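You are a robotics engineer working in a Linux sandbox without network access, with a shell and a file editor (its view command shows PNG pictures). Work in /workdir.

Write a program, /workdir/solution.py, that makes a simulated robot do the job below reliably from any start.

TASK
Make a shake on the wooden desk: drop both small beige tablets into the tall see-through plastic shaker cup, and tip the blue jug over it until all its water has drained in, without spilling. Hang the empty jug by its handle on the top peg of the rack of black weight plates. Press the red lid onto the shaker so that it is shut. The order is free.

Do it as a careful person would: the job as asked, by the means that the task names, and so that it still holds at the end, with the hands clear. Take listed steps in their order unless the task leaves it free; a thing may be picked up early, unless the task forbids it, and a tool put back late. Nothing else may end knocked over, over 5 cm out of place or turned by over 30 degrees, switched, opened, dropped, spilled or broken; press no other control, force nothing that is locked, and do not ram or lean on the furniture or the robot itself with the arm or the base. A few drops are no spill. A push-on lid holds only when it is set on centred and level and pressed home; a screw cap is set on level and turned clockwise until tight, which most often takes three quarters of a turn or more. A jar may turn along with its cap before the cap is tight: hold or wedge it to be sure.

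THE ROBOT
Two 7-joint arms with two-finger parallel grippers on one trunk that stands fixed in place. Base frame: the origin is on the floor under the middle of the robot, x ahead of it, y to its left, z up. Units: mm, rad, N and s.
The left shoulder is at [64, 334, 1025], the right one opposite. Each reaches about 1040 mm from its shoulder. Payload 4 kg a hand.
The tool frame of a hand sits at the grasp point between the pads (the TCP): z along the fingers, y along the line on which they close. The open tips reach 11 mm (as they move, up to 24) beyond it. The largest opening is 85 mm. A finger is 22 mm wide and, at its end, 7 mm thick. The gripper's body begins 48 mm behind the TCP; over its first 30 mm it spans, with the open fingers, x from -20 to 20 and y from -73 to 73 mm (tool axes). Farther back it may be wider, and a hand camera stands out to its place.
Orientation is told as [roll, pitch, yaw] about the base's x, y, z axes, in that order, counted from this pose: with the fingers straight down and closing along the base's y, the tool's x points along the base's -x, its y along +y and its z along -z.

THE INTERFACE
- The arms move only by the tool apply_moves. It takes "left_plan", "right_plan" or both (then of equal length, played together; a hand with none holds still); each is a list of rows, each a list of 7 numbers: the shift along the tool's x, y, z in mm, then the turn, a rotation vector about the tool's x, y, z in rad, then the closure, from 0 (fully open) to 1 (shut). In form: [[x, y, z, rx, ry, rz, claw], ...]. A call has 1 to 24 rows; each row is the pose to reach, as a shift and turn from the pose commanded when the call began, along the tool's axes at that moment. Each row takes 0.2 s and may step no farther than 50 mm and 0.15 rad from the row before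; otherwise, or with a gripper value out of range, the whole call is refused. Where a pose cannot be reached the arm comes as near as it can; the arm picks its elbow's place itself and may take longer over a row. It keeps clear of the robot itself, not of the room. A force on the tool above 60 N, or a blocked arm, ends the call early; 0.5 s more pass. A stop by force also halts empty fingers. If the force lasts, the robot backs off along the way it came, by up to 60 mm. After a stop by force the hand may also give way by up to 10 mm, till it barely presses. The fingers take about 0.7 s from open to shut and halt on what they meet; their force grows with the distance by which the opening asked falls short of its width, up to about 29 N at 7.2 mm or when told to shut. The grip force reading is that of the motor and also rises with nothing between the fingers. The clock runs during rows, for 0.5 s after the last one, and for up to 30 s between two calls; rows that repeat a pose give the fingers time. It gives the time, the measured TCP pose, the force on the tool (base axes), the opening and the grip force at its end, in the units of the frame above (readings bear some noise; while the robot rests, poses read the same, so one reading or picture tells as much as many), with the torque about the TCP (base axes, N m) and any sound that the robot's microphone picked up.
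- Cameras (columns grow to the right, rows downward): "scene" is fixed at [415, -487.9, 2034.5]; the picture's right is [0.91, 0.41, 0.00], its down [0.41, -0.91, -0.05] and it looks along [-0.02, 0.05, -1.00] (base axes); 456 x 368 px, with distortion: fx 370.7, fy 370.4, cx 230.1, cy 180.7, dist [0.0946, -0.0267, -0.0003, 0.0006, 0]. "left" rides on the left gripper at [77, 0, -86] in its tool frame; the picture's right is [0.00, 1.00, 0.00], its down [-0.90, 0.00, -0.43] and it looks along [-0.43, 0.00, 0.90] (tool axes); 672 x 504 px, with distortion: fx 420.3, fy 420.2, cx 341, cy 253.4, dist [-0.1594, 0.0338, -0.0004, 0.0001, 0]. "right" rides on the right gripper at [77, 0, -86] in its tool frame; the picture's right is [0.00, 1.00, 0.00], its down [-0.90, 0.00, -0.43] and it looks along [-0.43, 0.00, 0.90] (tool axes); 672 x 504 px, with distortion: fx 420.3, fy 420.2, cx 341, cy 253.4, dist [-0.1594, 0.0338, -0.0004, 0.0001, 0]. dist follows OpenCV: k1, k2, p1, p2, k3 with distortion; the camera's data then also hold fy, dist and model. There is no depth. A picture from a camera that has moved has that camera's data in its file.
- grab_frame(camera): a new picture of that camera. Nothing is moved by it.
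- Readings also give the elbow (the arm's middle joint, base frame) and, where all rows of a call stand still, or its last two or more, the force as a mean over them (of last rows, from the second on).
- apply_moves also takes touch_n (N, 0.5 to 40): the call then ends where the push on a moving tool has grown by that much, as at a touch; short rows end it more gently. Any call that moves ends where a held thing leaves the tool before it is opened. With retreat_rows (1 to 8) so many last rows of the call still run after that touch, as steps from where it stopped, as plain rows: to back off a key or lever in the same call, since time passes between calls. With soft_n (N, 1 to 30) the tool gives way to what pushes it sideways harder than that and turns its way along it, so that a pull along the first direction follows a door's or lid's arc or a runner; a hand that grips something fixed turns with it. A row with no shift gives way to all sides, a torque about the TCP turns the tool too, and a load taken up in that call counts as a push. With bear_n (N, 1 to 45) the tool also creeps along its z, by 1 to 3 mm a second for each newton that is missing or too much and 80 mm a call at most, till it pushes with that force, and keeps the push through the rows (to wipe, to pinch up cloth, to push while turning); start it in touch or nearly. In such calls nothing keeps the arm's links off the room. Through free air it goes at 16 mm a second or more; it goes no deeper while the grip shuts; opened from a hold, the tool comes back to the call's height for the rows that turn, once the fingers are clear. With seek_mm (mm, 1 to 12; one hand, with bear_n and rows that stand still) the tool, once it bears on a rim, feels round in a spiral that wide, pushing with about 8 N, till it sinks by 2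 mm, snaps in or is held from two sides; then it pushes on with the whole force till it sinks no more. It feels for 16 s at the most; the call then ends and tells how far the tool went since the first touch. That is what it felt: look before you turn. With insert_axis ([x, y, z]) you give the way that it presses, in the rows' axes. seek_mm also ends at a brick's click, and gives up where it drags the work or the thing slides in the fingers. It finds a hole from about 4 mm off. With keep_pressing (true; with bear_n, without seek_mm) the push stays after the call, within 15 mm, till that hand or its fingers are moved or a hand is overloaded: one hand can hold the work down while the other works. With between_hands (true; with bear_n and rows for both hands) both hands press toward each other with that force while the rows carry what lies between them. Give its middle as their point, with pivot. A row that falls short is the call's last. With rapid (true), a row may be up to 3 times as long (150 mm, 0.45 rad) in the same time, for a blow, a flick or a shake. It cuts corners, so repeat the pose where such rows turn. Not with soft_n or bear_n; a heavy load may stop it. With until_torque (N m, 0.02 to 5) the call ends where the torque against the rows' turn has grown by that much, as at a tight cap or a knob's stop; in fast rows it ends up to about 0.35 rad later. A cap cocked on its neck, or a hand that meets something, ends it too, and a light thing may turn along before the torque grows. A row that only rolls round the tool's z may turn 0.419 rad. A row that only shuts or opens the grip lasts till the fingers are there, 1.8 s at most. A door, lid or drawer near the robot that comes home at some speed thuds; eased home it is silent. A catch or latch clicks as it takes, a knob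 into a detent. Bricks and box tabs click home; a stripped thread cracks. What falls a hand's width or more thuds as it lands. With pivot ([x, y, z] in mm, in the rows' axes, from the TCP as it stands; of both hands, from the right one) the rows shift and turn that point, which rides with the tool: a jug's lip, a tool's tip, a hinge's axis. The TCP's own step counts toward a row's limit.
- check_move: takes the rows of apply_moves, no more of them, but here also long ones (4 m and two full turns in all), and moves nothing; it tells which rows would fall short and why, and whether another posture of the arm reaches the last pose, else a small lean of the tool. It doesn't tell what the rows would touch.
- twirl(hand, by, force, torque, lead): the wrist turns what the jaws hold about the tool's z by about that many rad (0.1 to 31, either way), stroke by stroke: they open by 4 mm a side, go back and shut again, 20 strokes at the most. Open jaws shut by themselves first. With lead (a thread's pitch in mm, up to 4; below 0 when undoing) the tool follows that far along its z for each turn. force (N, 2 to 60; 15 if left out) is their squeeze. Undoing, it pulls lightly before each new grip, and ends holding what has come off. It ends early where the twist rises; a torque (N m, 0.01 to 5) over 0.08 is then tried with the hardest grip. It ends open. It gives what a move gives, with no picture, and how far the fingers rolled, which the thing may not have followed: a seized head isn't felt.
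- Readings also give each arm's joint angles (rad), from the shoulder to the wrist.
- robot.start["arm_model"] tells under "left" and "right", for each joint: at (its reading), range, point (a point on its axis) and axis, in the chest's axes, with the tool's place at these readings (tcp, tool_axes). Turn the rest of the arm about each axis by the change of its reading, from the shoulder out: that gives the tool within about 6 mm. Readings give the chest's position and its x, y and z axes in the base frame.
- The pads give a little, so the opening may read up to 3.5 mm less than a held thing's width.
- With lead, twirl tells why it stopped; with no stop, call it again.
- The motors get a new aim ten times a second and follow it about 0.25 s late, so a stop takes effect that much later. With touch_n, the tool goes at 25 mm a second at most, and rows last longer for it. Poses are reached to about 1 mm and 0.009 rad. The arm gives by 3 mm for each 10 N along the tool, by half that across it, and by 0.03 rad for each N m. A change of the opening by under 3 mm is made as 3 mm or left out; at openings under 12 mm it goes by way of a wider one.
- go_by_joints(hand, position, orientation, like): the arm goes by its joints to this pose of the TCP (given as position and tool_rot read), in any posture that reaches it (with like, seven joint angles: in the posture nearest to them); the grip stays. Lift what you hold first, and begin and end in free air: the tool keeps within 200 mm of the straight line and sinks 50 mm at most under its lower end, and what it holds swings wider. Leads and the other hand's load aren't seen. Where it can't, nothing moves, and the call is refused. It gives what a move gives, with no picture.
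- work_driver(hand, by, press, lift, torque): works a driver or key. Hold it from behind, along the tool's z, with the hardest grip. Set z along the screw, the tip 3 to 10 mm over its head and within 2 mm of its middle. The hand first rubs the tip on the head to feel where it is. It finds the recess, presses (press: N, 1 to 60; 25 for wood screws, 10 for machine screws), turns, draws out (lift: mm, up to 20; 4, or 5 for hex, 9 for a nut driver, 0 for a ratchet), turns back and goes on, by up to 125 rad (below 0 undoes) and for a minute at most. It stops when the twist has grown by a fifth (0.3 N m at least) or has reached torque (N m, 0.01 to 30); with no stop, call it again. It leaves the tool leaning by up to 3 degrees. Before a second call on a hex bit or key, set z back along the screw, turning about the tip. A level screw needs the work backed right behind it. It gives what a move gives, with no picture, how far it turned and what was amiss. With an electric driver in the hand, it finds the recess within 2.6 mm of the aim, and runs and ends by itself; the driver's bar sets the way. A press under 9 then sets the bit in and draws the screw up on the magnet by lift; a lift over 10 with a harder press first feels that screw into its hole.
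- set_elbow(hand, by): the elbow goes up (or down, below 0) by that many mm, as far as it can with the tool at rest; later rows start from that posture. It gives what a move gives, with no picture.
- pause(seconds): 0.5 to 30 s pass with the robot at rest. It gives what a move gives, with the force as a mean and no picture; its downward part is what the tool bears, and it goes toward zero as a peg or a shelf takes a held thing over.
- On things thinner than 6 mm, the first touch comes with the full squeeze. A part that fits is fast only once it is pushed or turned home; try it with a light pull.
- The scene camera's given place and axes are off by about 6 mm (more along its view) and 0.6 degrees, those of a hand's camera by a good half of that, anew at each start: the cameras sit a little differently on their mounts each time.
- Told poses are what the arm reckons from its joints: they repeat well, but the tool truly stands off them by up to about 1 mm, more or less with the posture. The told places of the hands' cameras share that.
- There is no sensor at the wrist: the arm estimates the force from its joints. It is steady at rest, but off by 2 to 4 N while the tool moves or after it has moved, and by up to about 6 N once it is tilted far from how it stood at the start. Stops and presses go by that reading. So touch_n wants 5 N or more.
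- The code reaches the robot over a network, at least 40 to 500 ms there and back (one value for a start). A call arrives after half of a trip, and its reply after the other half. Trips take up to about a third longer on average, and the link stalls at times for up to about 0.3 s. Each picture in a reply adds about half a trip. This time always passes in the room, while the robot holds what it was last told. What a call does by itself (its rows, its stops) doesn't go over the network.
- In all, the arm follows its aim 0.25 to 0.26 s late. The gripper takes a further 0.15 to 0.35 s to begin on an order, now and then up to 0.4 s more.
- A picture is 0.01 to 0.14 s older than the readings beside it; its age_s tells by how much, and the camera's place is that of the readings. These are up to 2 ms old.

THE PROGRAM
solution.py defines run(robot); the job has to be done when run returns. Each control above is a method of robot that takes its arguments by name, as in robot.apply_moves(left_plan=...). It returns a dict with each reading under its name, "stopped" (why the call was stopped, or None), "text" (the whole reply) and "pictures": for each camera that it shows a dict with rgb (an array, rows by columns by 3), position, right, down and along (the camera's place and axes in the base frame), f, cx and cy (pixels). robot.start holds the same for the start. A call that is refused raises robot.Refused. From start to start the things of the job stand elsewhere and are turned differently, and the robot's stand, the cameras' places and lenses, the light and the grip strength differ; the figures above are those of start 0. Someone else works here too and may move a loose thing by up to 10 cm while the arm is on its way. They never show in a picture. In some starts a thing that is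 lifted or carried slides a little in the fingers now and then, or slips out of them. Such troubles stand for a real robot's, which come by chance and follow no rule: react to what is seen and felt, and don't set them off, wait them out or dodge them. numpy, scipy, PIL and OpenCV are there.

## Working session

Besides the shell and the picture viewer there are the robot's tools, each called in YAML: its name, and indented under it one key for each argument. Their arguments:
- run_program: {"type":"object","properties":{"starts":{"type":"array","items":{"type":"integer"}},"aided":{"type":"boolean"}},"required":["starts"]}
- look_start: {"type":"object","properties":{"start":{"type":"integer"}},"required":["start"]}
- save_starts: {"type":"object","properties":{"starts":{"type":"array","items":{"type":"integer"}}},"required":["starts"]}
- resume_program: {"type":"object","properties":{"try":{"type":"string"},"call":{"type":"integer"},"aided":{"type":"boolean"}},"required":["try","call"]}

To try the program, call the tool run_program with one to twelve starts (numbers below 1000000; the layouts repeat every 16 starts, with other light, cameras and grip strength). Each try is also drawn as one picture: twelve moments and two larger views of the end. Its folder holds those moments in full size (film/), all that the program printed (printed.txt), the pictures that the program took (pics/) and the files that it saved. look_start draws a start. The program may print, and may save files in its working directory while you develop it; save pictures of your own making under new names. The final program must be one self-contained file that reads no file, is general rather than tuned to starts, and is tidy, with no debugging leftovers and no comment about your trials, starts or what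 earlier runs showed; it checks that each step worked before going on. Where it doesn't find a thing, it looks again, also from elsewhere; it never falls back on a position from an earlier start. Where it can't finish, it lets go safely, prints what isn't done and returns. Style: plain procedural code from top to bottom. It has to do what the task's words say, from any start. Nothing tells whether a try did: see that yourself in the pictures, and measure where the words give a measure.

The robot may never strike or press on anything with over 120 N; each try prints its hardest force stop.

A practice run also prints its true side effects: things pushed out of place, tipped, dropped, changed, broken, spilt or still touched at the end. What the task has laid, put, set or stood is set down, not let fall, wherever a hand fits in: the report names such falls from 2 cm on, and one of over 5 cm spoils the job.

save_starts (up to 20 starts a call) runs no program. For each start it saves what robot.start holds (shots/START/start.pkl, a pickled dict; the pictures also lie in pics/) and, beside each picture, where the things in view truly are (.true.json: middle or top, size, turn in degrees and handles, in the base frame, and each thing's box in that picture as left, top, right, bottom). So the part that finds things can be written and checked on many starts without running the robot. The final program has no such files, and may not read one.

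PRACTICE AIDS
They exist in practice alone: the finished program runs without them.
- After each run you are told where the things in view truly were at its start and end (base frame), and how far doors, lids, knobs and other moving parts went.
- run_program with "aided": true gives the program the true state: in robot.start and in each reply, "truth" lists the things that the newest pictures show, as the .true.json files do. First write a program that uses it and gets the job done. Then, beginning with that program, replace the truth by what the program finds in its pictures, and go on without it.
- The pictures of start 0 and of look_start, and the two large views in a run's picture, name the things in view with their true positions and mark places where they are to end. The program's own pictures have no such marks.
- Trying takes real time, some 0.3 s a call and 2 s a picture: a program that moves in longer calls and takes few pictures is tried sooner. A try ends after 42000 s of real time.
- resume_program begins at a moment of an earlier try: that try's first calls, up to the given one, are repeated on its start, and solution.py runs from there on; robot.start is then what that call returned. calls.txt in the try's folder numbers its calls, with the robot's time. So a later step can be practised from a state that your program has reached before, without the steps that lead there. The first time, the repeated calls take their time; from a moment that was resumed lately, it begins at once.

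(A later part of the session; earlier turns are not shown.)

```bash
cd /workdir && cat dev/src/f_see.py dev/src/g_look.py
```

```text
# ---------------------------------------------------------------- pictures

def view_of(picture):
    """A picture freed of its lens's distortion (NaN where it shows nothing), with its camera."""
    lens = np.array([[picture["f"], 0, picture["cx"]], [0, picture.get("fy", picture["f"]), picture["cy"]], [0, 0, 1]])
    plain = lens + [[0, 0, 50], [0, 0, 40], [0, 0, 0]]
    rows, columns = picture["rgb"].shape[:2]
    maps = cv2.initUndistortRectifyMap(lens, np.array(picture.get("dist", np.zeros(5)), float), None, plain,
                                       (columns + 100, rows + 80), cv2.CV_32FC1)
    pose = np.eye(4)
    pose[:3] = np.transpose([picture[key] for key in ("right", "down", "along", "position")])
    rgb = cv2.remap(picture["rgb"].astype(np.float32), *maps, cv2.INTER_CUBIC, borderValue=(np.nan,) * 3)
    return {"rgb": rgb, "lens": plain, "pose": pose, "covers": []}


def pixels(view, points):
    local = (np.asarray(points, float) - spot(view["pose"])) @ view["pose"][:3, :3] @ view["lens"].T
    return np.clip(local[..., :2] / np.maximum(local[..., 2:], 1e-3), -9999, 9999)


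def at_height(view, places, z):
    """Where the rays through pixels meet a level plane."""
    rays = np.insert(np.asarray(places, float), 2, 1, -1) @ inverse(view["lens"]).T @ view["pose"][:3, :3].T
    return spot(view["pose"]) + rays * (z - spot(view["pose"])[2]) / rays[..., 2:]


def sample(image, places):
    places = places.astype(np.float32)
    return cv2.remap(image, places[..., 0], places[..., 1], cv2.INTER_LINEAR, borderValue=(np.nan,) * 4)


def painted(view, pieces):
    """A mask of convex pieces."""
    mask = np.zeros(view["rgb"].shape[:2], np.uint8)
    for piece in pieces:
        cv2.fillConvexPoly(mask, cv2.convexHull((16 * pixels(view, piece)).astype(np.int32)), 1, shift=4)
    return mask


def flattened(view, frame, xs, ys):
    """The picture as it lies on a frame's x-y plane, without what the hand covers."""
    points = np.stack(np.meshgrid(xs, ys), -1) @ frame[:3, :2].T + spot(frame)
    return sample(np.where(painted(view, view["covers"])[..., None], np.float32(np.nan), view["rgb"]),
                  pixels(view, points))


def slopes(image, blur):
    smooth = cv2.GaussianBlur(image, (2 * int(2 * blur) + 1,) * 2, blur)
    return [np.nan_to_num(g) for g in np.gradient(smooth, axis=(1, 0))]


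def outline(view, pieces, covers=()):
    """Points on the visible outline of convex pieces, and its outward directions in the picture."""
    points, outward = [], []
    for piece in pieces:
        flat = pixels(view, piece)
        hull = cv2.convexHull(flat.astype(np.float32), returnPoints=False)[:, 0]
        first, last = hull, np.roll(hull, -1)
        along = flat[last] - flat[first]
        counts = np.clip(np.linalg.norm(along, axis=1) / 4, 1, 60).astype(int)
        edge = np.repeat(np.arange(len(hull)), counts)
        share = (np.arange(len(edge)) - (np.cumsum(counts) - counts)[edge] + 0.5) / counts[edge]
        points.append(piece[first][edge] + share[:, None] * (piece[last] - piece[first])[edge])
        outward.append(unit(along[edge, ::-1] * [1, -1]))
    points, outward = np.vstack(points), np.vstack(outward)
    flat = pixels(view, points)[:, None]
    own = sample(painted(view, pieces).astype(np.float32), flat + 1.2 * outward[:, None])[:, 0]
    hidden = sample(painted(view, [*covers, *view["covers"]]) + 0 * view["rgb"][..., 0], flat)[:, 0]
    seen = (own < 0.5) & (hidden < 0.5)
    return points[seen], outward[seen]


def edges_near(view, points, outward, colour, reach):
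    """The strongest edge across the outline at each point: its pixel and its strength. With a colour,
    only edges count where that colour falls off outward."""
    steps = np.arange(-reach - 1, reach + 1.1, 0.5)
    flat = pixels(view, points)
    lines = sample(view["rgb"], flat[:, None] + steps[:, None] * outward[:, None])
    fall = np.nan_to_num(lines[:, :-4] - lines[:, 4:])
    strength = np.linalg.norm(fall, axis=-1) if colour is None else fall @ np.float32(colour)
    best = np.argmax(strength[:, 1:-1] * (1 - 0.4 * (steps[3:-3] / reach) ** 2), 1) + 1
    before, peak, after = (strength[np.arange(len(best)), best + k] for k in (-1, 0, 1))
    finer = np.clip((after - before) / np.maximum(4 * (2 * peak - before - after), 1e-3), -0.25, 0.25)
    return flat + (steps[best + 2] + finer)[:, None] * outward, np.where(peak >= np.maximum(before, after), peak, 0)


def fit(views, kind, guess, spread, reaches=(12, 6, 3), covers=(), pivot=None):
    """The pose near a guess at which a thing's outline lies on the edges in the pictures, and the share
    of the outline that does. The spread tells how far each of the six freedoms may plausibly be off,
    in the thing's own axes or in those of a pivot."""
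    pieces, colour, least = LOOKS[kind]
    spread = np.array(spread, float)
    pivot = guess if pivot is None else pivot
    free, pose, from_pivot = np.zeros(6), guess, inverse(pivot) @ guess

    def moved(free):
        return pivot @ pose_of(free[:3] * spread[:3], free[3:] * spread[3:] * DEG) @ from_pivot

    def misses(free):
        return np.concatenate([((pixels(view, carried(moved(free), own)) - found) * outward).sum(1)
                               for view, own, outward, found in marks])

    for reach in reaches:
        marks, total = [], 0
        for view in views:
            points, outward = outline(view, placed(pose, pieces), covers)
            if len(points):
                found, strength = edges_near(view, points, outward, colour, reach)
                good = strength > least
                marks.append((view, carried(inverse(pose), points[good]), outward[good], found[good]))
                total += len(points)
        if total < 20:
            return guess, 0.0
        for _ in range(6):
            miss = misses(free)
            slope = np.stack([(misses(free + step) - miss) * 1000 for step in np.eye(6) / 1000], 1)
            weighted = slope.T * 0.2 / (1 + (3 * miss / reach) ** 2) ** 2
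            free = free - np.linalg.solve(weighted @ slope + np.eye(6), weighted @ miss + free)
        pose = moved(free)
    return pose, (np.abs(misses(free)) < 1.5).sum() / total


# ---------------------------------------------------------------- how the things look

def circle(radius, z, count=48):
    angle = np.arange(count) * 2 * np.pi / count
    return np.stack([radius * np.cos(angle), radius * np.sin(angle), z + 0 * angle], 1)


def joined(sections):
    """Convex pieces between each cross-section and the next."""
    return [np.vstack(pair) for pair in zip(sections, sections[1:])]


def placed(pose, pieces):
    return [carried(pose, piece) for piece in pieces]


def lathe(*profile):
    return joined([circle(radius, z) for radius, z in profile])


def box(xs, ys, zs):
    return np.stack(grid(xs, ys, zs), 1).astype(float)


def on_peg(radius, near, far, z=0.0):
    """A disc round one of the rack's pegs."""
    return [carried(shift(0, 0, z) @ turn("y", np.pi / 2), piece) for piece in lathe((radius, near), (radius, far))]


def jug_pieces():
    """Rings (radius, height, the spout's bulge) for the body, and an oval tube for the handle."""
    rings = [(24.7, 0, 0), (27.6, 3, 0), (30.5, 11, 0), (33.4, 20, 0), (36.3, 30, 0), (37.1, 38, 0), (36.4, 46, 0),
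             (33.1, 60, 0), (30.9, 70, 0), (29.4, 78, 0.4), (30, 85, 2.4), (31.1, 92, 4.5), (31.3, 98.6, 7.5),
             (31.1, 100.1, 7.5)]
    bulge = np.exp(-(np.linspace(-180, 174, 60) / 19.6) ** 2)
    body = [circle(radius + spout * bulge, z, 60) for radius, z, spout in rings]
    out, side, _ = circle(1, 0, 16).T
    handle = [np.stack([x + 4.1 * dz * out, 6.4 * side, z - 4.1 * dx * out], 1)
              for (x, z), (dx, dz) in zip(HANDLE_PATH, unit(np.gradient(HANDLE_PATH, axis=0)))]
    return joined(body), joined(handle)


def pad_pieces(opening):
    corner = circle(3.6, 0, 24)[:7, :2] + [7.05, fingertip(opening) - 3.6]
    face = np.vstack([corner, [10.65, fingertip(opening) - 37]])
    return [np.array([(i * x, side * (opening / 2 + y), z) for x, z in face for i in (-1, 1) for y in (0, 6)])
            for side in (-1, 1)]


def link_pieces(opening):
    """What carries the pads."""
    y, tip = opening / 2, fingertip(opening)
    knuckle = box((-20, 20), (y - 3, y + 28), [tip - 44])
    pieces = [np.vstack([box((-9, 12), (y + 5, y + 16), [tip - 10]), box((-9, 14), (y + 5, y + 24), [tip - 44])]),
              np.vstack([knuckle, box((-20, 20), (15, 75), [-62])])]
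    return [piece * [1, side, 1] for piece in pieces for side in (-1, 1)]


JUG_BODY, JUG_HANDLE = jug_pieces()
PLATES = on_peg(PLATE_RADIUS, 115, 121, -3) + on_peg(PLATE_RADIUS, 139, 145, -3)
PEG = on_peg(PEG_RADIUS, -3, PEG_FREE)
POST = [box((150, 200), (-25, 25), (-1100, 130))]
LOWER_RACK = (on_peg(80, 98, 150, -222) + on_peg(100, 64, 150, -480) + on_peg(115, 52, 150, -760)
              + [box((-30, 260), (-200, 200), (-1119, -1100))])
DARK, BLUE, RED = (-0.33, -0.33, -0.33), (-1, -0.2, 0.9), (1, -1, 0)
# For each kind: its convex pieces, the colour that marks it, and the least step that counts as an edge.
LOOKS = {
    "pads": (pad_pieces(85), DARK, 8),
    "jug": (JUG_BODY + JUG_HANDLE, BLUE, 10),
    "jug's body": (lathe((25, 0), (36.5, 30), (36.5, 45), (29.5, 78), (31.5, 100)), BLUE, 10),
    "cup": (lathe((33, 0), (CUP_RADIUS, CUP_HEIGHT)), None, 5),
    "lid": (lathe((LID_RADIUS, 0), (LID_RADIUS, 12), (LID_RADIUS - 2, LID_HEIGHT))
            + lathe((KNOB_RADIUS, LID_HEIGHT), (KNOB_RADIUS, KNOB_TOP)), RED, 15),
    "tablet": (lathe((TABLET_RADIUS, 0), (TABLET_RADIUS, TABLET_HEIGHT)), None, 8),
    "plates": (PLATES, DARK, 6),
    "peg": (PEG, None, 10),
}


# ---------------------------------------------------------------- finding things

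def camera_offset(views):
    """How far a hand's camera sits from its told place, in the tool's axes: the open pads show it."""
    views = [dict(view, pose=inverse(view["tool"]) @ view["told"], covers=[]) for view in views]
    trials = np.stack(grid(*[np.arange(-10, 10.1)] * 3), 1)
    scores = np.zeros(len(trials))
    for view in views:
        points, outward = outline(view, LOOKS["pads"][0], link_pieces(85))
        places, light = pixels(view, points + trials[:, None]), np.log(view["rgb"].mean(-1) + 25)
        scores += np.nansum(np.clip(sample(light, places + 2 * outward) - sample(light, places - 2 * outward), -0.4, 0.4), 1)
    guess = shift(*trials[np.argmax(scores)])
    pose, share = fit(views, "pads", guess, (3, 3, 3, 0, 0, 0), (5, 3, 2), placed(guess, link_pieces(85)))
    return -spot(pose), share


def find_desk(views):
    """The desk's frame, from the two straight edges at which the colour of its wood ends."""
    axis = np.arange(-1300, 1300, 4.0)
    places, falls = [], []
    for view in views:
        rgb = flattened(view, shift(0, 0, DESK_HEIGHT), axis, axis)
        wood = np.clip((rgb[..., 1] - rgb[..., 2]) / (rgb[..., 1] + 60), 0, 0.3) ** 2
        fall = -np.stack(slopes(wood, 1.5), -1)
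        edge = np.linalg.norm(fall, axis=-1) > 0.0015
        place, camera = np.stack(np.meshgrid(axis, axis), -1)[edge], spot(view["pose"])
        lower_edge = ((camera[:2] - place) * fall[edge]).sum(1, keepdims=True) > 0
        places.append(place + lower_edge * (place - camera[:2]) * DESK_THICKNESS / (camera[2] - DESK_HEIGHT))
        falls.append(fall[edge])
    places, falls = np.vstack(places), np.vstack(falls)

    def longest(angle, allowed):
        outward = np.array([np.cos(angle), np.sin(angle)])
        some = allowed(places @ outward) & (unit(falls) @ outward > 0.94)
        offsets, weights = places[some] @ outward, np.minimum(falls[some] @ outward, 0.006)
        votes = np.convolve(np.histogram(offsets, 2000, (-2000, 2000), weights=weights)[0], np.hanning(11), "same")
        return votes.max(), 2.0 * np.argmax(votes) - 1999, angle

    front = max(longest(angle, lambda offset: offset < -200) for angle in np.arange(0, 360, 1.0) * DEG)
    front = max(longest(angle, lambda offset: offset < -200) for angle in front[2] + np.arange(-1, 1, 0.1) * DEG)
    outward = np.array([np.cos(front[2]), np.sin(front[2])])
    inside = front[1] - places @ outward
    on_front = (np.abs(inside) < 5) & (falls @ outward > 0.003)
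    last = np.percentile(places[on_front] @ [outward[1], -outward[0]], 97)
    end = longest(front[2] - np.pi / 2, lambda offset: (inside > 0) & (inside < 170) & (offset > last - 20))
    return turn("z", end[2]) @ shift(end[1] if end[0] > 0.08 else last, front[1], DESK_HEIGHT)


def find_rack(views):
    """Where along the wall the black rack stands out most from what is round it."""
    poses = WORLD["desk"] @ shift(*grid(np.arange(-305, -220, 20), np.arange(150, 1000, 12), [PEG_HEIGHT - DESK_HEIGHT]))
    scores = np.zeros(len(poses))
    for view in views:
        dark = np.clip(1.4 - view["rgb"].mean(-1) / 60, 0, 1)
        dark[painted(view, view["covers"]) > 0] = np.nan
        for i, pose in enumerate(poses):
            points, outward = outline(view, placed(pose, PLATES + POST + LOWER_RACK))
            if len(points):
                across = pixels(view, points)[:, None] + np.array([-6, -3, 3, 6])[:, None] * outward[:, None]
                scores[i] += np.nansum(sample(dark, across) @ [1, 1, -1, -1]) / (len(points) + 100)
    return poses[np.argmax(scores)]


def tints(rgb):
    """Where a picture is strongly red, green and blue."""
    r, g, b = np.moveaxis(cv2.GaussianBlur(np.nan_to_num(rgb), (3, 3), 0) + 10, -1, 0)
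    return r > 1.7 * g, g > 1.15 * r, (b > 1.25 * r) & (b > 1.15 * g)


def muted(view):
    """The view without its strongly coloured things."""
    bold = cv2.morphologyEx(np.any(tints(view["rgb"]), 0).astype(np.uint8), cv2.MORPH_CLOSE, np.ones((15, 15)))
    return dict(view, rgb=np.where(cv2.dilate(bold, np.ones((5, 5)))[..., None], np.float32(np.nan), view["rgb"]))


def edge_field(rgb):
    """The edges' directions as doubled angles. Their strength hardly counts, so that a faint rim does
    as well as a bold one."""
    gx, gy = slopes(np.sqrt(np.maximum(rgb, 0) + 10) @ np.float32([[0.33, 1, 0.7], [0.33, 0, -1], [0.33, -1, 0.3]]), 1.0)
    power = (gx ** 2 + gy ** 2).sum(-1)
    power += 3 * np.median(power[power > 0]) if power.any() else 1
    return (gx ** 2 - gy ** 2).sum(-1) / power, 2 * (gx * gy).sum(-1) / power


def desk_map(view, height):
    return flattened(view, WORLD["desk"] @ shift(0, 0, height), MAP_X, MAP_Y)


def stencil(radius):
    """Distances and directions from the middle of a square of map cells."""
    reach = np.arange(-int(radius / MAP_STEP) - 4, int(radius / MAP_STEP) + 5) * MAP_STEP
    x, y = np.meshgrid(reach, reach)
    return np.hypot(x, y), np.arctan2(y, x)


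def mean_over(image, weights, factor=1):
    return cv2.filter2D(np.float32(image), -1, weights * factor / weights.sum(), borderType=cv2.BORDER_CONSTANT)


def ring_scores(view, height, radius):
    """For each place on the desk, how well edges at a height run round it at a radius (up to 1)."""
    distance, angle = stencil(radius)
    band = np.exp(-((distance - radius) / 1.6) ** 2)
    cosine, sine = edge_field(desk_map(view, height))
    return mean_over(cosine, band, np.cos(2 * angle)) + mean_over(sine, band, np.sin(2 * angle))


def disc_scores(mask, radius):
    """For each place on the desk, how well a disc round it is filled while its surroundings are not."""
    distance = stencil(radius + 14)[0]
    return mean_over(mask, distance < radius - 3) - mean_over(mask, np.abs(distance - radius - 9) < 5)


def peaks(scores, spacing, least, count=5):
    """The highest scores that lie apart from each other, with their poses on the desk."""
    x, y = np.meshgrid(MAP_X, MAP_Y)
    scores, found = scores.copy(), []
    while len(found) < count and scores.max() > least:
        best = np.unravel_index(np.argmax(scores), scores.shape)
        distance = np.hypot(x - x[best], y - y[best])
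        weights = np.maximum(scores - 0.7 * scores[best], 0) * (distance < 3.5)
        found.append((scores[best], WORLD["desk"] @ shift(np.average(x, weights=weights), np.average(y, weights=weights), 0)))
        scores[distance < spacing] = 0
    return found


def surest(found, least):
    score, pose = max(found, key=lambda pair: pair[0], default=(0, None))
    if DEBUG: print('     ',sorted([round(float(s),2) for s,_ in found])[::-1])
    return pose if score > least else None


def find_cup(view):
    """The see-through shaker shows only by its rim, its foot and its sides."""
    plain, found = muted(view), []
    field = cv2.GaussianBlur(np.dstack(edge_field(view["rgb"])), (0, 0), 1.0)
    for score, pose in peaks(ring_scores(plain, CUP_HEIGHT, 36.5) + 0.7 * ring_scores(plain, 1, 32.5), 15, 0.25):
        points, outward = outline(view, placed(pose, LOOKS["cup"][0]))
        if len(points) > 20:
            angle = 2 * np.arctan2(outward[:, 1], outward[:, 0])
            along = sample(field, pixels(view, points)[:, None])[:, 0]
            found.append((score + np.nansum(along * np.stack([np.cos(angle), np.sin(angle)], 1)) / (len(points) + 20), pose))
    return surest(found, 0.85)


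def find_tablets(view):
    """Round tops of the right size that have nearly the wood's hue, but are a little pinker."""
    plain = muted(view)
    light = np.log(np.maximum(desk_map(plain, TABLET_HEIGHT), 0) + 10)
    hue = light[..., :2] - light[..., 1:]
    seen = np.isfinite(hue[..., 0])
    wood = seen & (MAP_X < 0) & (MAP_Y[:, None] < 0) & ((MAP_X < -470) | (MAP_Y[:, None] > -190))
    if wood.sum() < 500:
        return []
    hue = np.nan_to_num(hue - np.median(hue[wood], 0))
    beige = seen & (np.abs(hue - [0.05, 0]) < 0.12).all(-1)
    distance = stencil(32)[0]
    top, around = distance < 12, np.abs(distance - 26) < 6
    pinker = mean_over(hue[..., 0], top) - mean_over(hue[..., 0] * beige, around) / (mean_over(beige, around) + 0.01)
    likely = np.clip(pinker / 0.024, 0, 1) * (mean_over(beige, top) > 0.85) * (mean_over(beige, around) > 0.3) * wood
    found = peaks(ring_scores(plain, TABLET_HEIGHT - 0.5, 14.7) * likely, 29, 0.2, 4)
    if DEBUG: print('     ',[round(float(s),2) for s,_ in found])
    return [pose for score, pose in found if score > 0.45]


def find_lid(view):
    guesses = peaks(disc_scores(tints(desk_map(view, LID_HEIGHT))[0], LID_RADIUS), 40, 0.4, 3)
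    return surest([fit([view], "lid", guess, (6, 6, 0, 0, 0, 0))[::-1] for _, guess in guesses], 0.65)


def find_jug(view):
    """The body's blue outline tells the place, and the blue that stands out from it the handle's way."""
    blue, found = tints(view["rgb"])[2].astype(np.float32), []
    angles = np.arange(0, 360, 4) * DEG
    handles = carried(turn("z", angles), [(x, 0, z) for x, z in HANDLE_PATH[1:-1]])
    for _, guess in peaks(mean_over(tints(desk_map(view, 55))[2], stencil(40)[0] < 40), 60, 0.3, 3):
        body = fit([view], "jug's body", guess, (15, 15, 0, 0, 0, 0), (25, 12, 6))[0]
        votes = np.where(painted(view, [*placed(body, LOOKS["jug's body"][0]), *view["covers"]]), 0, blue - 0.4)
        votes = np.nansum(sample(np.float32(votes), pixels(view, carried(body, handles))), 1)
        angle = angles[np.argmax(np.convolve(np.tile(votes, 3), np.hanning(7), "same")[len(angles):-len(angles)])]
        found.append(fit([view], "jug", body @ turn("z", angle), (4, 4, 0, 0, 0, 10), (8, 4, 3))[::-1])
    return surest(found, 0.6)
# ---------------------------------------------------------------- looking

def taken(hand, picture):
    """A hand camera's view. Each one with open fingers helps to tell where that camera really sits."""
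    view, opening = view_of(picture), opening_now(hand)
    tool = view["pose"] @ inverse(STATE["mount"][hand])
    view.update(hand=hand, told=view["pose"], tool=tool, covers=placed(tool, pad_pieces(opening) + link_pieces(opening)))
    if opening > 84:
        views = STATE["open views"][hand][-2:] + [view]
        offset, share = camera_offset(views)
        if share > 0.4:
            STATE["offset"][hand], STATE["open views"][hand] = offset, views
    view["pose"] = shift(*(tool[:3, :3] @ STATE["offset"][hand])) @ view["told"]
    return view


def look(robot, camera):
    picture = robot.grab_frame(camera=camera)["pictures"][camera]
    return taken(camera, picture) if camera in HANDS else view_of(picture)


def look_at(robot, target, distance, steep=15, unlike=(), toward=None):
    """Take a hand's camera to where it has a free view of a point, and return that view."""
    side, zenith, roll, far = grid(np.arange(0, 360, 20) * DEG, np.arange(5, 90, 15) * DEG, np.arange(4) * np.pi / 2,
                                   distance * np.array([1, 1.2]))
    cameras = shift(*target) @ leaning(side, zenith) @ shift(0, 0, -far) @ turn("z", roll) @ turn("y", 18 * DEG)
    sight = spot(cameras)[:, None] + np.linspace(0, 0.7, 8)[:, None] * (target - spot(cameras))[:, None]
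    costs = ((zenith / DEG - steep) / 20) ** 2 + 3 * (far / distance - 1) + 0.5 * np.abs(np.sin(roll))
    costs += penalty(gap(sight, np.zeros(8), solids(["peg", "unknown"])), 5, 30)
    for view in unlike:
        costs += penalty(apart(cameras, view["pose"]), 0, 0.5 * distance)
    if toward is not None:
        costs += (wrap(side - toward) / (40 * DEG)) ** 2
    plan = first_of(best_ways([cameras @ shift(*-CAMERA_PLACE)], [leg()], costs=costs), "look round")
    begin(robot, plan)
    return look(robot, plan["hand"])


def past_load(view):
    """The view with what its own hand holds counted among the covers."""
    if view["hand"] not in STATE["held"]:
        return view
    name, grip = STATE["held"][view["hand"]]
    return dict(view, covers=view["covers"] + placed(view["tool"] @ inverse(grip), LOOKS[kind_of(name)][0]))


def refresh(view):
    """Note where the things that stand on the desk are now. Returns the names of those in this view."""
    view, found = past_load(view), {}
    for name, finder in (("cup", find_cup), ("jug", find_jug), ("lid", find_lid)):
        pose = finder(view) if name in STATE["standing"] else None
        if pose is not None:
            WORLD[name] = found[name] = pose
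    names = [name for name in TABLETS if name in STATE["standing"]]
    poses = [pose for pose in (find_tablets(view) if names else []) if "cup" not in WORLD or apart(pose, WORLD["cup"]) > 40]
    pairs = [(apart(pose, WORLD[name]) if name in WORLD else 40 + i, i, name)
             for i, pose in enumerate(poses) for name in names]
    used = set()
    for distance, i, name in sorted(pairs):
        if distance < 130 and i not in used and name not in found:
            WORLD[name] = found[name] = poses[i]
            used.add(i)
    return set(found)


def search(robot, names, views=()):
    """Look over the desk, each time from a new place, until these things are found."""
    views = list(views)
    for x, y in ((-480, -110), (-220, -100), (-350, -110), (-580, -190), (-120, -100), (-450, -100), (-280, -100)):
        if any(name not in WORLD for name in names):
            views.append(look_at(robot, carried(WORLD["desk"], [(x, y, 50)])[0], 370, unlike=views))
            refresh(views[-1])
    missing = [name for name in names if name not in WORLD]
    if missing:
        raise Trouble(f"cannot find: {', '.join(missing)}")


def measure_grip(view):
    """Tell from the hand's own view how its load sits in the fingers, where it may have slid or swung."""
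    name, grip = STATE["held"][view["hand"]]
    tool, best = view["tool"], (0.0, None)
    for swing in (0, 15, -15, 30, -30):
        guess = tool @ turn("y", swing * DEG) @ inverse(grip)
        found = fit([view], name, guess, (4, 0.7, 4, 1.5, 12, 1.5), (40, 25, 12, 6, 3, 3), pivot=tool)[::-1]
        best = max(best, found, key=lambda pair: pair[0])
        if best[0] > 0.7:
            break
    if best[0] < 0.5:
        raise Trouble(f"the {name} does not sit in the fingers as it should")
    STATE["held"][view["hand"]] = name, inverse(best[1]) @ tool
    return STATE["held"][view["hand"]][1]
```

```bash
cd /workdir && cat dev/src/h_ways.py dev/src/i_steps.py
```

```text
# ---------------------------------------------------------------- the ways of each step

BACK_OFF = shift(0, 0, -85)
# For each kind of thing: its width in the fingers, and their opening on the way to it.
WIDTHS = {"jug": (61, 85), "lid": (31, 52), "tablet": (30, 50)}
# The jug's tilt, its lip's distance from the shaker's axis, and the lip's height over the rim.
POUR_STAGES = np.array([(0, 65, 112), (12, 32, 96), (25, 15, 75), (38, 12, 62), (49, 12, 45), (60, 12, 30),
                        (75, 12, 20), (95, 10, 15), (110, 8, 14), (122, 6, 14)])
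DRAINING_TILT = 108
WIDEST_SWING = 240 * DEG
HANG_TILT = 64 * DEG
LID_SEAT = CUP_HEIGHT - 10


def jug_grips(sides, leans):
    """Grips round the jug's neck, with the pads on its rim and its shoulder, and their costs. The wrist
    leans toward a side, counted from the handle."""
    side, lean = grid(sides, leans)
    usable = (lean <= 45) | (np.abs(side) > 90)
    height = np.interp(np.abs(lean), [0, 15, 30, 45, 60], [83.7, 84.6, 87.0, 86.1, 81.8])
    grips = shift(0, 0, height) @ leaning(side * DEG, lean * DEG) @ shift(0, 0, -2)
    costs = 0.8 * (np.sin(side * DEG) / np.sin(40 * DEG)) ** 2 + (lean / 60) ** 2
    return grips[usable], costs[usable]


ASKEW = np.arange(-40, 41, 20)
POUR_GRIPS = jug_grips(ASKEW, [15, 30, 45])
HANG_GRIPS = jug_grips(180 + ASKEW, [-15, 0, 15, 30, 45, 60])
CARRY_GRIPS = jug_grips(np.concatenate([ASKEW, 180 + ASKEW]), [0, 15, 30, 45, 60])


def low_grips(floor, leans):
    """Grips from all sides on something round, with the fingertips just over a floor."""
    side, lean = grid(np.arange(0, 360, 15) * DEG, np.array(leans) * DEG)
    height = floor + 11 * (np.cos(lean) + np.sin(lean)) - 1.4 * np.sin(2 * lean)
    return shift(0, 0, height) @ leaning(side, lean) @ shift(0, 0, -12), lean


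def pick_way(name, poses, grips):
    """From the pose where the camera has a last look to the grip."""
    return ([poses @ grips @ BACK_OFF, poses @ grips],
            [leg(85, without=[name]), leg(WIDTHS[kind_of(name)][1], without=[name], touching=["desk"])])


def laden(name, *touching):
    return leg(WIDTHS[kind_of(name)][0], name, touching=touching)


def level(pose):
    """A pose set upright."""
    return shift(*np.moveaxis(spot(pose), -1, 0)) @ turn("z", heading(pose))


def carry_keys(start, swing, goal, height):
    """The upright jug's poses: up or down to a height over the desk, then to above the goal while it
    turns by a swing."""
    first, last = (level(raised(pose, DESK_HEIGHT + height - spot(pose)[..., 2])) for pose in (start, goal))
    halfway = shift(*np.moveaxis((spot(first) + spot(last)) / 2, -1, 0)) @ turn("z", heading(start) + swing / 2)
    return [first, halfway, last]


def pouring(bearing, tilt):
    """The jug's pose over the shaker, with its handle toward a bearing."""
    out, height = (np.interp(tilt, POUR_STAGES[:, 0], POUR_STAGES[:, k]) for k in (1, 2))
    return (shift(*spot(WORLD["cup"])) @ turn("z", bearing) @ shift(out, 0, CUP_HEIGHT + height)
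            @ turn("y", -tilt * DEG) @ shift(*-JUG_LIP))


def pour_way(jug, grips, swing):
    """From the upright jug to the end of pouring."""
    keys = [pouring(heading(jug) + swing, tilt) for tilt in POUR_STAGES[:, 0]]
    keys = carry_keys(jug, swing, keys[0], CUP_HEIGHT + 12) + keys[1:]
    legs = [laden("jug", "desk", "cup", *TABLETS)] + [laden("jug", "cup")] * (len(keys) - 1)
    return [key @ grips for key in keys], legs


def pour_plans(jugs, widest, wanted=1):
    """Ways to take up the jug from one of these poses and empty it, with a swing between the two."""
    grips, costs = POUR_GRIPS
    g, bearing = grid(range(len(grips)), np.arange(0, 360, 15) * DEG)
    tipping = best_ways([pouring(bearing, tilt) @ grips[g] for tilt in POUR_STAGES[:, 0]],
                        [laden("jug", "cup")] * len(POUR_STAGES), grips[g], costs[g], wanted=200 // len(jugs) + 10)
    tipping = least_costs(tipping, range(len(g)), len(g))
    j, t, extra = grid(range(len(jugs)), np.flatnonzero(np.isfinite(np.minimum(*tipping.values()))), [-1, 0, 1])
    swing = wrap(bearing[t] - heading(jugs[j])) + 2 * np.pi * extra
    j, t, swing = (values[np.abs(swing) <= widest] for values in (j, t, swing))
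    (pick, pick_legs), (pour, legs) = pick_way("jug", jugs[j], grips[g[t]]), pour_way(jugs[j], grips[g[t]], swing)
    plans = best_ways(pick + pour, pick_legs + legs, grips[g[t]],
                      {hand: costs[g[t]] + 0.3 * tipping[hand][t] for hand in HANDS}, wanted=wanted)
    return [dict(plan, stand=j[plan["index"]]) for plan in plans]


def hanging(side, tilt, skew, depth):
    """The jug's pose with its handle's hole on the peg's axis and its mouth to one side."""
    return (WORLD["rack"] @ shift(depth, 0, 0) @ turn("z", side * np.pi / 2 + skew) @ turn("y", -tilt)
            @ shift(*-JUG_HOLE))


def hang_choices():
    side, tilt, skew, depth = grid([-1, 1], HANG_TILT + np.array([-12, 0, 12]) * DEG, np.array([-10, 0, 10]) * DEG, [28, 42])
    return np.stack([side, tilt, skew, depth], 1), np.abs(tilt - HANG_TILT) * 4 + np.abs(skew) * 8 + (depth < 30)


def hang_way(grips, choices):
    """Onto the peg, and the open hand's way back from the hanging jug."""
    side, tilt, skew, depth = choices.T
    hung = hanging(side, tilt, skew, depth) @ grips
    way = [hanging(side, tilt, skew, -45) @ grips, hung, raised(hung, -5), raised(hung, -5) @ BACK_OFF]
    return way, [laden("jug"), laden("jug", "peg"), laden("jug", "peg"), leg(85, without=["jug"])]


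def hang_plans(jugs, wanted=1):
    """Ways to take up the jug from one of these poses with a grip by which it can be hung up. The
    camera is then on the handle's side, and sees both the handle and the peg."""
    grips, costs = HANG_GRIPS
    if "hang costs" not in STATE:
        choices, choice_costs = hang_choices()
        g, c = grid(range(len(grips)), range(len(choices)))
        plans = best_ways(*hang_way(grips[g], choices[c]), grips[g], costs[g] + choice_costs[c], wanted=300)
        STATE["hang costs"] = least_costs(plans, g, len(grips))
    j, g = grid(range(len(jugs)), range(len(grips)))
    way, legs = pick_way("jug", jugs[j], grips[g])
    plans = best_ways(way + [raised(way[1], 60)], legs + [laden("jug", "desk", *TABLETS)], grips[g],
                      {hand: STATE["hang costs"][hand][g] for hand in HANDS}, wanted=wanted)
    return [dict(plan, stand=j[plan["index"]]) for plan in plans]


def free_places(name, turns):
    """Poses on the desk where a thing has room."""
    x, y, angle = grid(np.arange(-600, -120, 40), np.arange(-55, -240, -35), turns)
    poses, balls = WORLD["desk"] @ shift(x, y, 0) @ turn("z", angle), LOAD_BALLS[kind_of(name)]
    return poses[gap(carried(poses, balls[:, :3]), balls[:, 3], solids([name, "desk"])) > 22]


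def rated_stands(plans_for):
    """Poses on the desk for the jug, with the costs of the next step from each. Where that step is not
    possible, a pose counts as a poor stop on the way to the best one."""
    stands = free_places("jug", np.arange(0, 360, 20) * DEG)
    plans = plans_for(stands)
    best = stands[plans[0]["stand"]] if plans else WORLD["cup"]
    costs = 20 + 3 * np.abs(wrap(heading(stands) - heading(best))) + apart(stands, best) / 100
    for plan in reversed(plans):
        costs[plan["stand"]] = plan["cost"]
    return stands, costs


def standing_way(name, grips, places):
    """Down onto the desk, and the open hand's way back."""
    down = places @ grips
    return ([raised(down, 35), down, down @ BACK_OFF],
            [laden(name), laden(name, "desk"), leg(WIDTHS[kind_of(name)][1], without=[name], touching=["desk"])])


def shift_plans(stands, stand_costs):
    """Ways to take up the jug and carry it, upright, to a better stand."""
    jug, (grips, costs) = WORLD["jug"], CARRY_GRIPS
    picks = least_costs(best_ways(*pick_way("jug", jug, grips), grips, costs, wanted=20), range(len(grips)), len(grips))
    for most in (40, 200, len(stands)):
        g, height, s, extra = grid(np.flatnonzero(np.isfinite(np.minimum(*picks.values()))), [35, CUP_HEIGHT + 25],
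                                   np.argsort(stand_costs)[:most], [-1, 0, 1])
        swing = wrap(heading(stands[s]) - heading(jug)) + 2 * np.pi * extra
        g, height, s, swing = (values[np.abs(swing) <= WIDEST_SWING] for values in (g, height, s, swing))
        (pick, pick_legs), (down, down_legs) = pick_way("jug", jug, grips[g]), standing_way("jug", grips[g], stands[s])
        way = pick + [key @ grips[g] for key in carry_keys(jug, swing, stands[s], height)] + down
        legs = pick_legs + [laden("jug", "desk", "cup", *TABLETS), laden("jug"), laden("jug")] + down_legs
        plans = best_ways(way, legs, grips[g], {hand: 0.5 * picks[hand][g] + stand_costs[s] + height / 100 for hand in HANDS})
        if plans:
            break
    return plans


def drop_way(grip):
    """A tablet's way down to just over the shaker's mouth, in any pose of the hand."""
    side, lean, height = grid(np.arange(0, 360, 15) * DEG, np.arange(0, 61, 15) * DEG, [14, 24, 34])
    middle = carried(inverse(grip), [(0, 0, TABLET_HEIGHT / 2)])[0]
    over = shift(*spot(WORLD["cup"])) @ shift(0, 0, CUP_HEIGHT + height) @ leaning(side, lean) @ shift(*-middle)
    return [raised(over, 45), over], [leg(50), leg(50)], lean ** 2 + height / 20


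def tablet_plans(name):
    grips, lean = low_grips(2.5, [0, 15, 30, 45, 60])
    way, legs, costs = drop_way(grips[0])
    drops = least_costs(best_ways(way, legs, costs=costs), np.zeros(len(costs), int), 1)
    way, legs = pick_way(name, WORLD[name], grips)
    return best_ways(way + [raised(way[0], 40)], legs + [laden(name)], grips,
                     {hand: lean ** 2 + drops[hand] for hand in HANDS})


def closing_way(grips, angle):
    """The lid's way down onto the shaker, and the open hand's way back."""
    seated = raised(WORLD["cup"], LID_SEAT) @ turn("z", angle) @ grips
    way = [raised(seated, 55), raised(seated, -8), raised(seated, 50)]
    return way, [laden("lid"), leg(31, without=["lid", "cup"]), leg(52, without=["lid", "cup"])]


def lid_plans():
    leans = [0, 12, 25, 40]
    grips, lean = low_grips(LID_HEIGHT + 1.5, leans)
    group = np.arange(len(grips)) % len(leans)
    closing = least_costs(best_ways(*closing_way(grips, 0), grips, 8 * lean, wanted=len(grips)), group, len(leans))
    way, legs = pick_way("lid", WORLD["lid"], grips)
    return best_ways(way + [raised(way[1], 80)], legs + [laden("lid", "desk", *TABLETS)], grips,
                     {hand: closing[hand][group] for hand in HANDS})


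# ---------------------------------------------------------------- taking up and setting down

def between_fingers(hand, name):
    return abs(opening_now(hand) - WIDTHS[kind_of(name)][0]) < 7


def close_on(robot, hand, name, grip):
    """From the last look to the grip. Where that fails, the hand comes back open."""
    opening, target = WIDTHS[kind_of(name)][1], WORLD[name] @ grip
    STATE["closure"][hand] = 1 - opening / 85
    move(robot, hand, [target @ BACK_OFF], 10)
    if glide(robot, hand, [target], 8, touch_n=8) and in_place(look(robot, hand), name):
        fingers(robot, hand, 0)
        if between_fingers(hand, name):
            STATE["held"][hand] = name, grip
            STATE["standing"].remove(name)
            return True
        fingers(robot, hand, opening)
    move(robot, hand, [STATE["aim"][hand] @ BACK_OFF], 10)
    return False


def in_place(view, name):
    return True


def take(robot, name, plans_for):
    """Go to a thing, look at it from close by and grip it. Where it is not as it was, plan anew."""
    for _ in range(5):
        search(robot, [name, "cup"])
        plan, planned = first_of(plans_for(), f"take the {name}"), WORLD[name]
        hand = plan["hand"]
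        begin(robot, plan)
        if name not in refresh(look(robot, hand)):
            withdraw(robot, hand)
            del WORLD[name]
        elif apart(planned, WORLD[name]) < 12 and abs(wrap(heading(planned) - heading(WORLD[name]))) < 0.15:
            if close_on(robot, hand, name, plan["grip"]):
                return plan
            refresh(look(robot, hand))
        else:
            withdraw(robot, hand)
    raise Trouble(f"the {name} could not be gripped")


def let_go(robot, hand):
    name, grip = STATE["held"].pop(hand)
    WORLD[name] = tool_now(hand) @ inverse(grip)
    fingers(robot, hand, WIDTHS[kind_of(name)][1])
    return name


def set_down(robot, hand, place):
    """Lower the load from just over a place until the desk bears it, and leave it there."""
    name, grip = STATE["held"][hand]
    if name not in TABLETS:
        grip = measure_grip(look(robot, hand))
    move(robot, hand, [raised(place, 25) @ grip], 10, 0.05)
    if glide(robot, hand, [raised(place, 6) @ grip], 4, touch_n=7):
        glide(robot, hand, [raised(place, -8) @ grip], 1.2, touch_n=6)
    if spot(tool_now(hand) @ inverse(grip))[2] > DESK_HEIGHT + 9:
        raise Trouble(f"something lies where the {name} was to stand")
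    STATE["standing"].add(let_go(robot, hand))
    move(robot, hand, [STATE["aim"][hand] @ BACK_OFF], 10)
    WORLD[name] = place
    refresh(look(robot, hand))


def put_down(robot, hand, places, costs):
    name, grip = STATE["held"][hand]
    plan = bring(robot, hand, *standing_way(name, grip, places), costs, f"set the {name} down")
    set_down(robot, hand, places[plan["index"]])


def carry_jug(robot, plan, count):
    """Lift the jug that was just gripped, see how it hangs, and follow so many keys of the plan."""
    hand, keys = plan["hand"], plan["way"][2:] @ inverse(plan["grip"])
    move(robot, hand, [raised(STATE["aim"][hand], 20)], 6)
    grip = measure_grip(look(robot, hand))
    move(robot, hand, keys[:count] @ grip, *GENTLY)
    return keys


def take_jug(robot, plans_for, stand_plans):
    """Take up the jug for its next step. Where it stands badly for that, it is first stood otherwise."""
    for _ in range(4):
        search(robot, ["jug", "cup"])
        if plans_for():
            break
        stands, costs = rated_stands(stand_plans)
        plan = take(robot, "jug", lambda: shift_plans(stands, costs))
        set_down(robot, plan["hand"], carry_jug(robot, plan, 4)[4])
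    return take(robot, "jug", plans_for)


def sight_cup(robot, hand):
    """See the shaker past the load, if need be from farther back. Tells how far it was moved."""
    planned = WORLD["cup"]
    if "cup" in refresh(look(robot, hand)):
        return apart(planned, WORLD["cup"])
    withdraw(robot, hand)
    if "cup" in refresh(look(robot, hand)):
        return np.inf
    del WORLD["cup"]
    raise Trouble("the shaker is not where it was")


def over_cup(robot, hand, way_for, aim):
    """Bring the load over the shaker, as that stands now. Returns the rest of the way."""
    for _ in range(4):
        planned = WORLD["cup"]
        plan = bring(robot, hand, *way_for(), aim)
        if sight_cup(robot, hand) < 12:
            return dict(plan, way=shift(*(spot(WORLD["cup"]) - spot(planned))) @ plan["way"])
    raise Trouble("the shaker does not stay in place")


# ---------------------------------------------------------------- the steps of the job

def drop_tablet(robot, name):
    plan = take(robot, name, lambda: tablet_plans(name))
    hand = plan["hand"]
    move(robot, hand, [STATE["aim"][hand] @ BACK_OFF], 15)
    above, over = over_cup(robot, hand, lambda: drop_way(plan["grip"]), "the shaker")["way"]
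    move(robot, hand, [above, over], 10, touch_n=8)
    if not between_fingers(hand, name):
        raise Trouble("a tablet slipped out on the way")
    del WORLD[let_go(robot, hand)]
    move(robot, hand, [above], 15)
    look(robot, hand)


def tilt_of(hand):
    return np.arccos((tool_now(hand) @ inverse(STATE["held"][hand][1]))[2, 2]) / DEG


def tip(robot, hand, bearing):
    """Tip the jug stage by stage, each time minding how it now sits in the fingers, and right it again.
    Returns the tilt at which it was left to drain."""
    try:
        for stage in POUR_STAGES[1:, 0]:
            view, planned = look(robot, hand), WORLD["cup"]
            grip = measure_grip(view)
            if stage < 40 and "cup" in refresh(view) and apart(planned, WORLD["cup"]) > 10:
                raise Trouble("the shaker was moved")
            less = np.array([0, 4, 8, 12])
            for plan in best_ways([pouring(bearing, stage - less) @ grip], [laden("jug", "cup")], grip, 3.0 * less, [hand], True):
                move(robot, hand, plan["way"], 10, 0.035)
        robot.pause(seconds=2.5)
        measure_grip(look(robot, hand))
        return tilt_of(hand)
    finally:
        if between_fingers(hand, "jug"):
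            tilts = [tilt for tilt in POUR_STAGES[::-1, 0] if tilt < tilt_of(hand) - 3] or [0]
            glide(robot, hand, pouring(bearing, np.array(tilts)) @ STATE["held"][hand][1], *GENTLY)


def pour(robot):
    plan = take_jug(robot, lambda: pour_plans(WORLD["jug"][None], WIDEST_SWING), lambda stands: pour_plans(stands, 0.5, 60))
    hand = plan["hand"]
    bearing = heading(carry_jug(robot, plan, 3)[2])
    for _ in range(3):
        if sight_cup(robot, hand) < 12:
            break
        grip, swing = STATE["held"][hand][1], np.arange(-180, 181, 15) * DEG
        jug = STATE["aim"][hand] @ inverse(grip)
        way = first_of(best_ways(*pour_way(jug, grip, swing), grip, 0.0, [hand], True), "the shaker")["way"]
        move(robot, hand, way[:3], *GENTLY)
        bearing = heading(way[2] @ inverse(grip))
    if tip(robot, hand, bearing) < DRAINING_TILT:
        raise Trouble("the jug could not be tipped far enough")
    look(robot, hand)
    STATE["done"].add("pour")
    put_down(robot, hand, *rated_stands(lambda stands: hang_plans(stands, 100)))


def refit_rack(view):
    covers = past_load(view)["covers"]
    pose, share = fit([view], "peg", WORLD["rack"], (3, 1.5, 1.5, 0, 0, 0), (12, 6, 3), covers)
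    if share > 0.45:
        WORLD["rack"] = pose


def hang(robot):
    plan = take_jug(robot, lambda: hang_plans(WORLD["jug"][None]), lambda stands: hang_plans(stands, 100))
    hand = plan["hand"]
    carry_jug(robot, plan, 1)
    choices, costs = hang_choices()
    plan = bring(robot, hand, *hang_way(STATE["held"][hand][1], choices), costs, "the peg")
    *attitude, depth = choices[plan["index"]]
    for _ in range(3):
        view = look(robot, hand)
        grip = measure_grip(view)
        refit_rack(view)
        move(robot, hand, [hanging(*attitude, -22) @ grip], 8, 0.05)
        look(robot, hand)
        hung = hanging(*attitude, depth) @ grip
        if glide(robot, hand, [hung], 4, touch_n=7) and look(robot, hand) and not glide(robot, hand, [raised(hung, -16)], 0.8, touch_n=5):
            break
        glide(robot, hand, [hanging(*attitude, -45) @ grip], 6)
    else:
        raise Trouble("the handle did not go onto the peg")
    look(robot, hand)
    let_go(robot, hand)
    move(robot, hand, [STATE["aim"][hand] @ BACK_OFF], 8)
    look(robot, hand)


def close_shaker(robot):
    plan = take(robot, "lid", lid_plans)
    hand = plan["hand"]
    move(robot, hand, [raised(STATE["aim"][hand], 80)], 15)
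    grip, angles = measure_grip(look(robot, hand)), np.arange(0, 360, 15) * DEG
    plan = over_cup(robot, hand, lambda: (*closing_way(grip, angles), 0.0), "the shaker")
    for height in (30, 16):
        view = look(robot, hand)
        grip = measure_grip(view)
        refresh(view)
        seated = raised(WORLD["cup"], LID_SEAT) @ turn("z", angles[plan["index"]]) @ grip
        move(robot, hand, [raised(seated, height)], 8, 0.04)
    look(robot, hand)
    glide(robot, hand, [raised(seated, -10)], 1.0, touch_n=6)
    look(robot, hand)
    axis = STATE["aim"][hand][:3, :3].T @ [0, 0, -1]
    send(robot, hand, np.array([STATE["aim"][hand]] * 15), bear_n=40, insert_axis=axis.tolist())
    look(robot, hand)
    let_go(robot, hand)
    move(robot, hand, [raised(STATE["aim"][hand], 60)], 10)
    look(robot, hand)


def recover(robot):
    """After a mishap: note what was lost, set down what is still held, and draw the hands back."""
    for hand in HANDS:
        if hand in STATE["held"] and not between_fingers(hand, STATE["held"][hand][0]):
            name = let_go(robot, hand)
            STATE["standing"].add(name)
            del WORLD[name]
        if not resting(hand):
            withdraw(robot, hand)
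        if hand in STATE["held"]:
            name, grip = STATE["held"][hand]
            places = free_places(name, np.arange(0, 360, 30) * DEG)
            put_down(robot, hand, places, apart(places, STATE["aim"][hand]) / 200)


def survey(robot):
    """Find the desk, the rack and the things of the job."""
    views = [view_of(robot.start["pictures"]["scene"])] + [taken(hand, robot.start["pictures"][hand]) for hand in HANDS]
    WORLD["desk"] = find_desk(views)
    WORLD["rack"] = find_rack(views)
    view = look_at(robot, carried(WORLD["rack"], [(70, 0, 0)])[0], 260, 50, toward=heading(WORLD["rack"]) + np.pi)
    near = [look_at(robot, carried(WORLD["desk"], [(x, -100, 50)])[0], 370) for x in (-200, -480)]
    WORLD["desk"] = find_desk(near)
    guess = shift(*spot(WORLD["rack"])) @ turn("z", heading(WORLD["desk"]))
    WORLD["rack"], share = fit([view], "plates", guess, (15, 15, 0, 0, 0, 0), (35, 15, 6, 3), placed(guess, PEG))
    for view in near:
        refresh(view)
    search(robot, STATE["standing"], near)


def prepare(robot):
    learn_arms(robot.start)
    WORLD.clear()
    STATE.clear()
    STATE.update(reading=robot.start, held={}, routes=0, done=set(), standing={"cup", "jug", "lid", *TABLETS})
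    STATE["aim"] = {hand: tool_now(hand) for hand in HANDS}
    STATE["mount"] = {hand: inverse(tool_now(hand)) @ view_of(robot.start["pictures"][hand])["pose"] for hand in HANDS}
    STATE["closure"] = {hand: 0.0 for hand in HANDS}
    STATE["offset"] = {hand: np.zeros(3) for hand in HANDS}
    STATE["open views"] = {hand: [] for hand in HANDS}


def attempt(robot, name, step, *arguments):
    """Try a step that is still to do, up to three times."""
    for _ in range(3):
        if name not in STATE["done"]:
            try:
                step(robot, *arguments)
                STATE["done"].add(name)
            except Trouble as trouble:
                print(f"{name}: {trouble}")
                recover(robot)


def run(robot):
    prepare(robot)
    survey(robot)
    for name in TABLETS:
        if tablet_plans(name):
            attempt(robot, name, drop_tablet, name)
    attempt(robot, "pour", pour)
    if "pour" in STATE["done"]:
        attempt(robot, "hang", hang)
    for name in TABLETS:
        attempt(robot, name, drop_tablet, name)
    if STATE["done"] >= {"pour", *TABLETS}:
        attempt(robot, "lid", close_shaker)
    for hand in HANDS:
        rest(robot, hand)
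```

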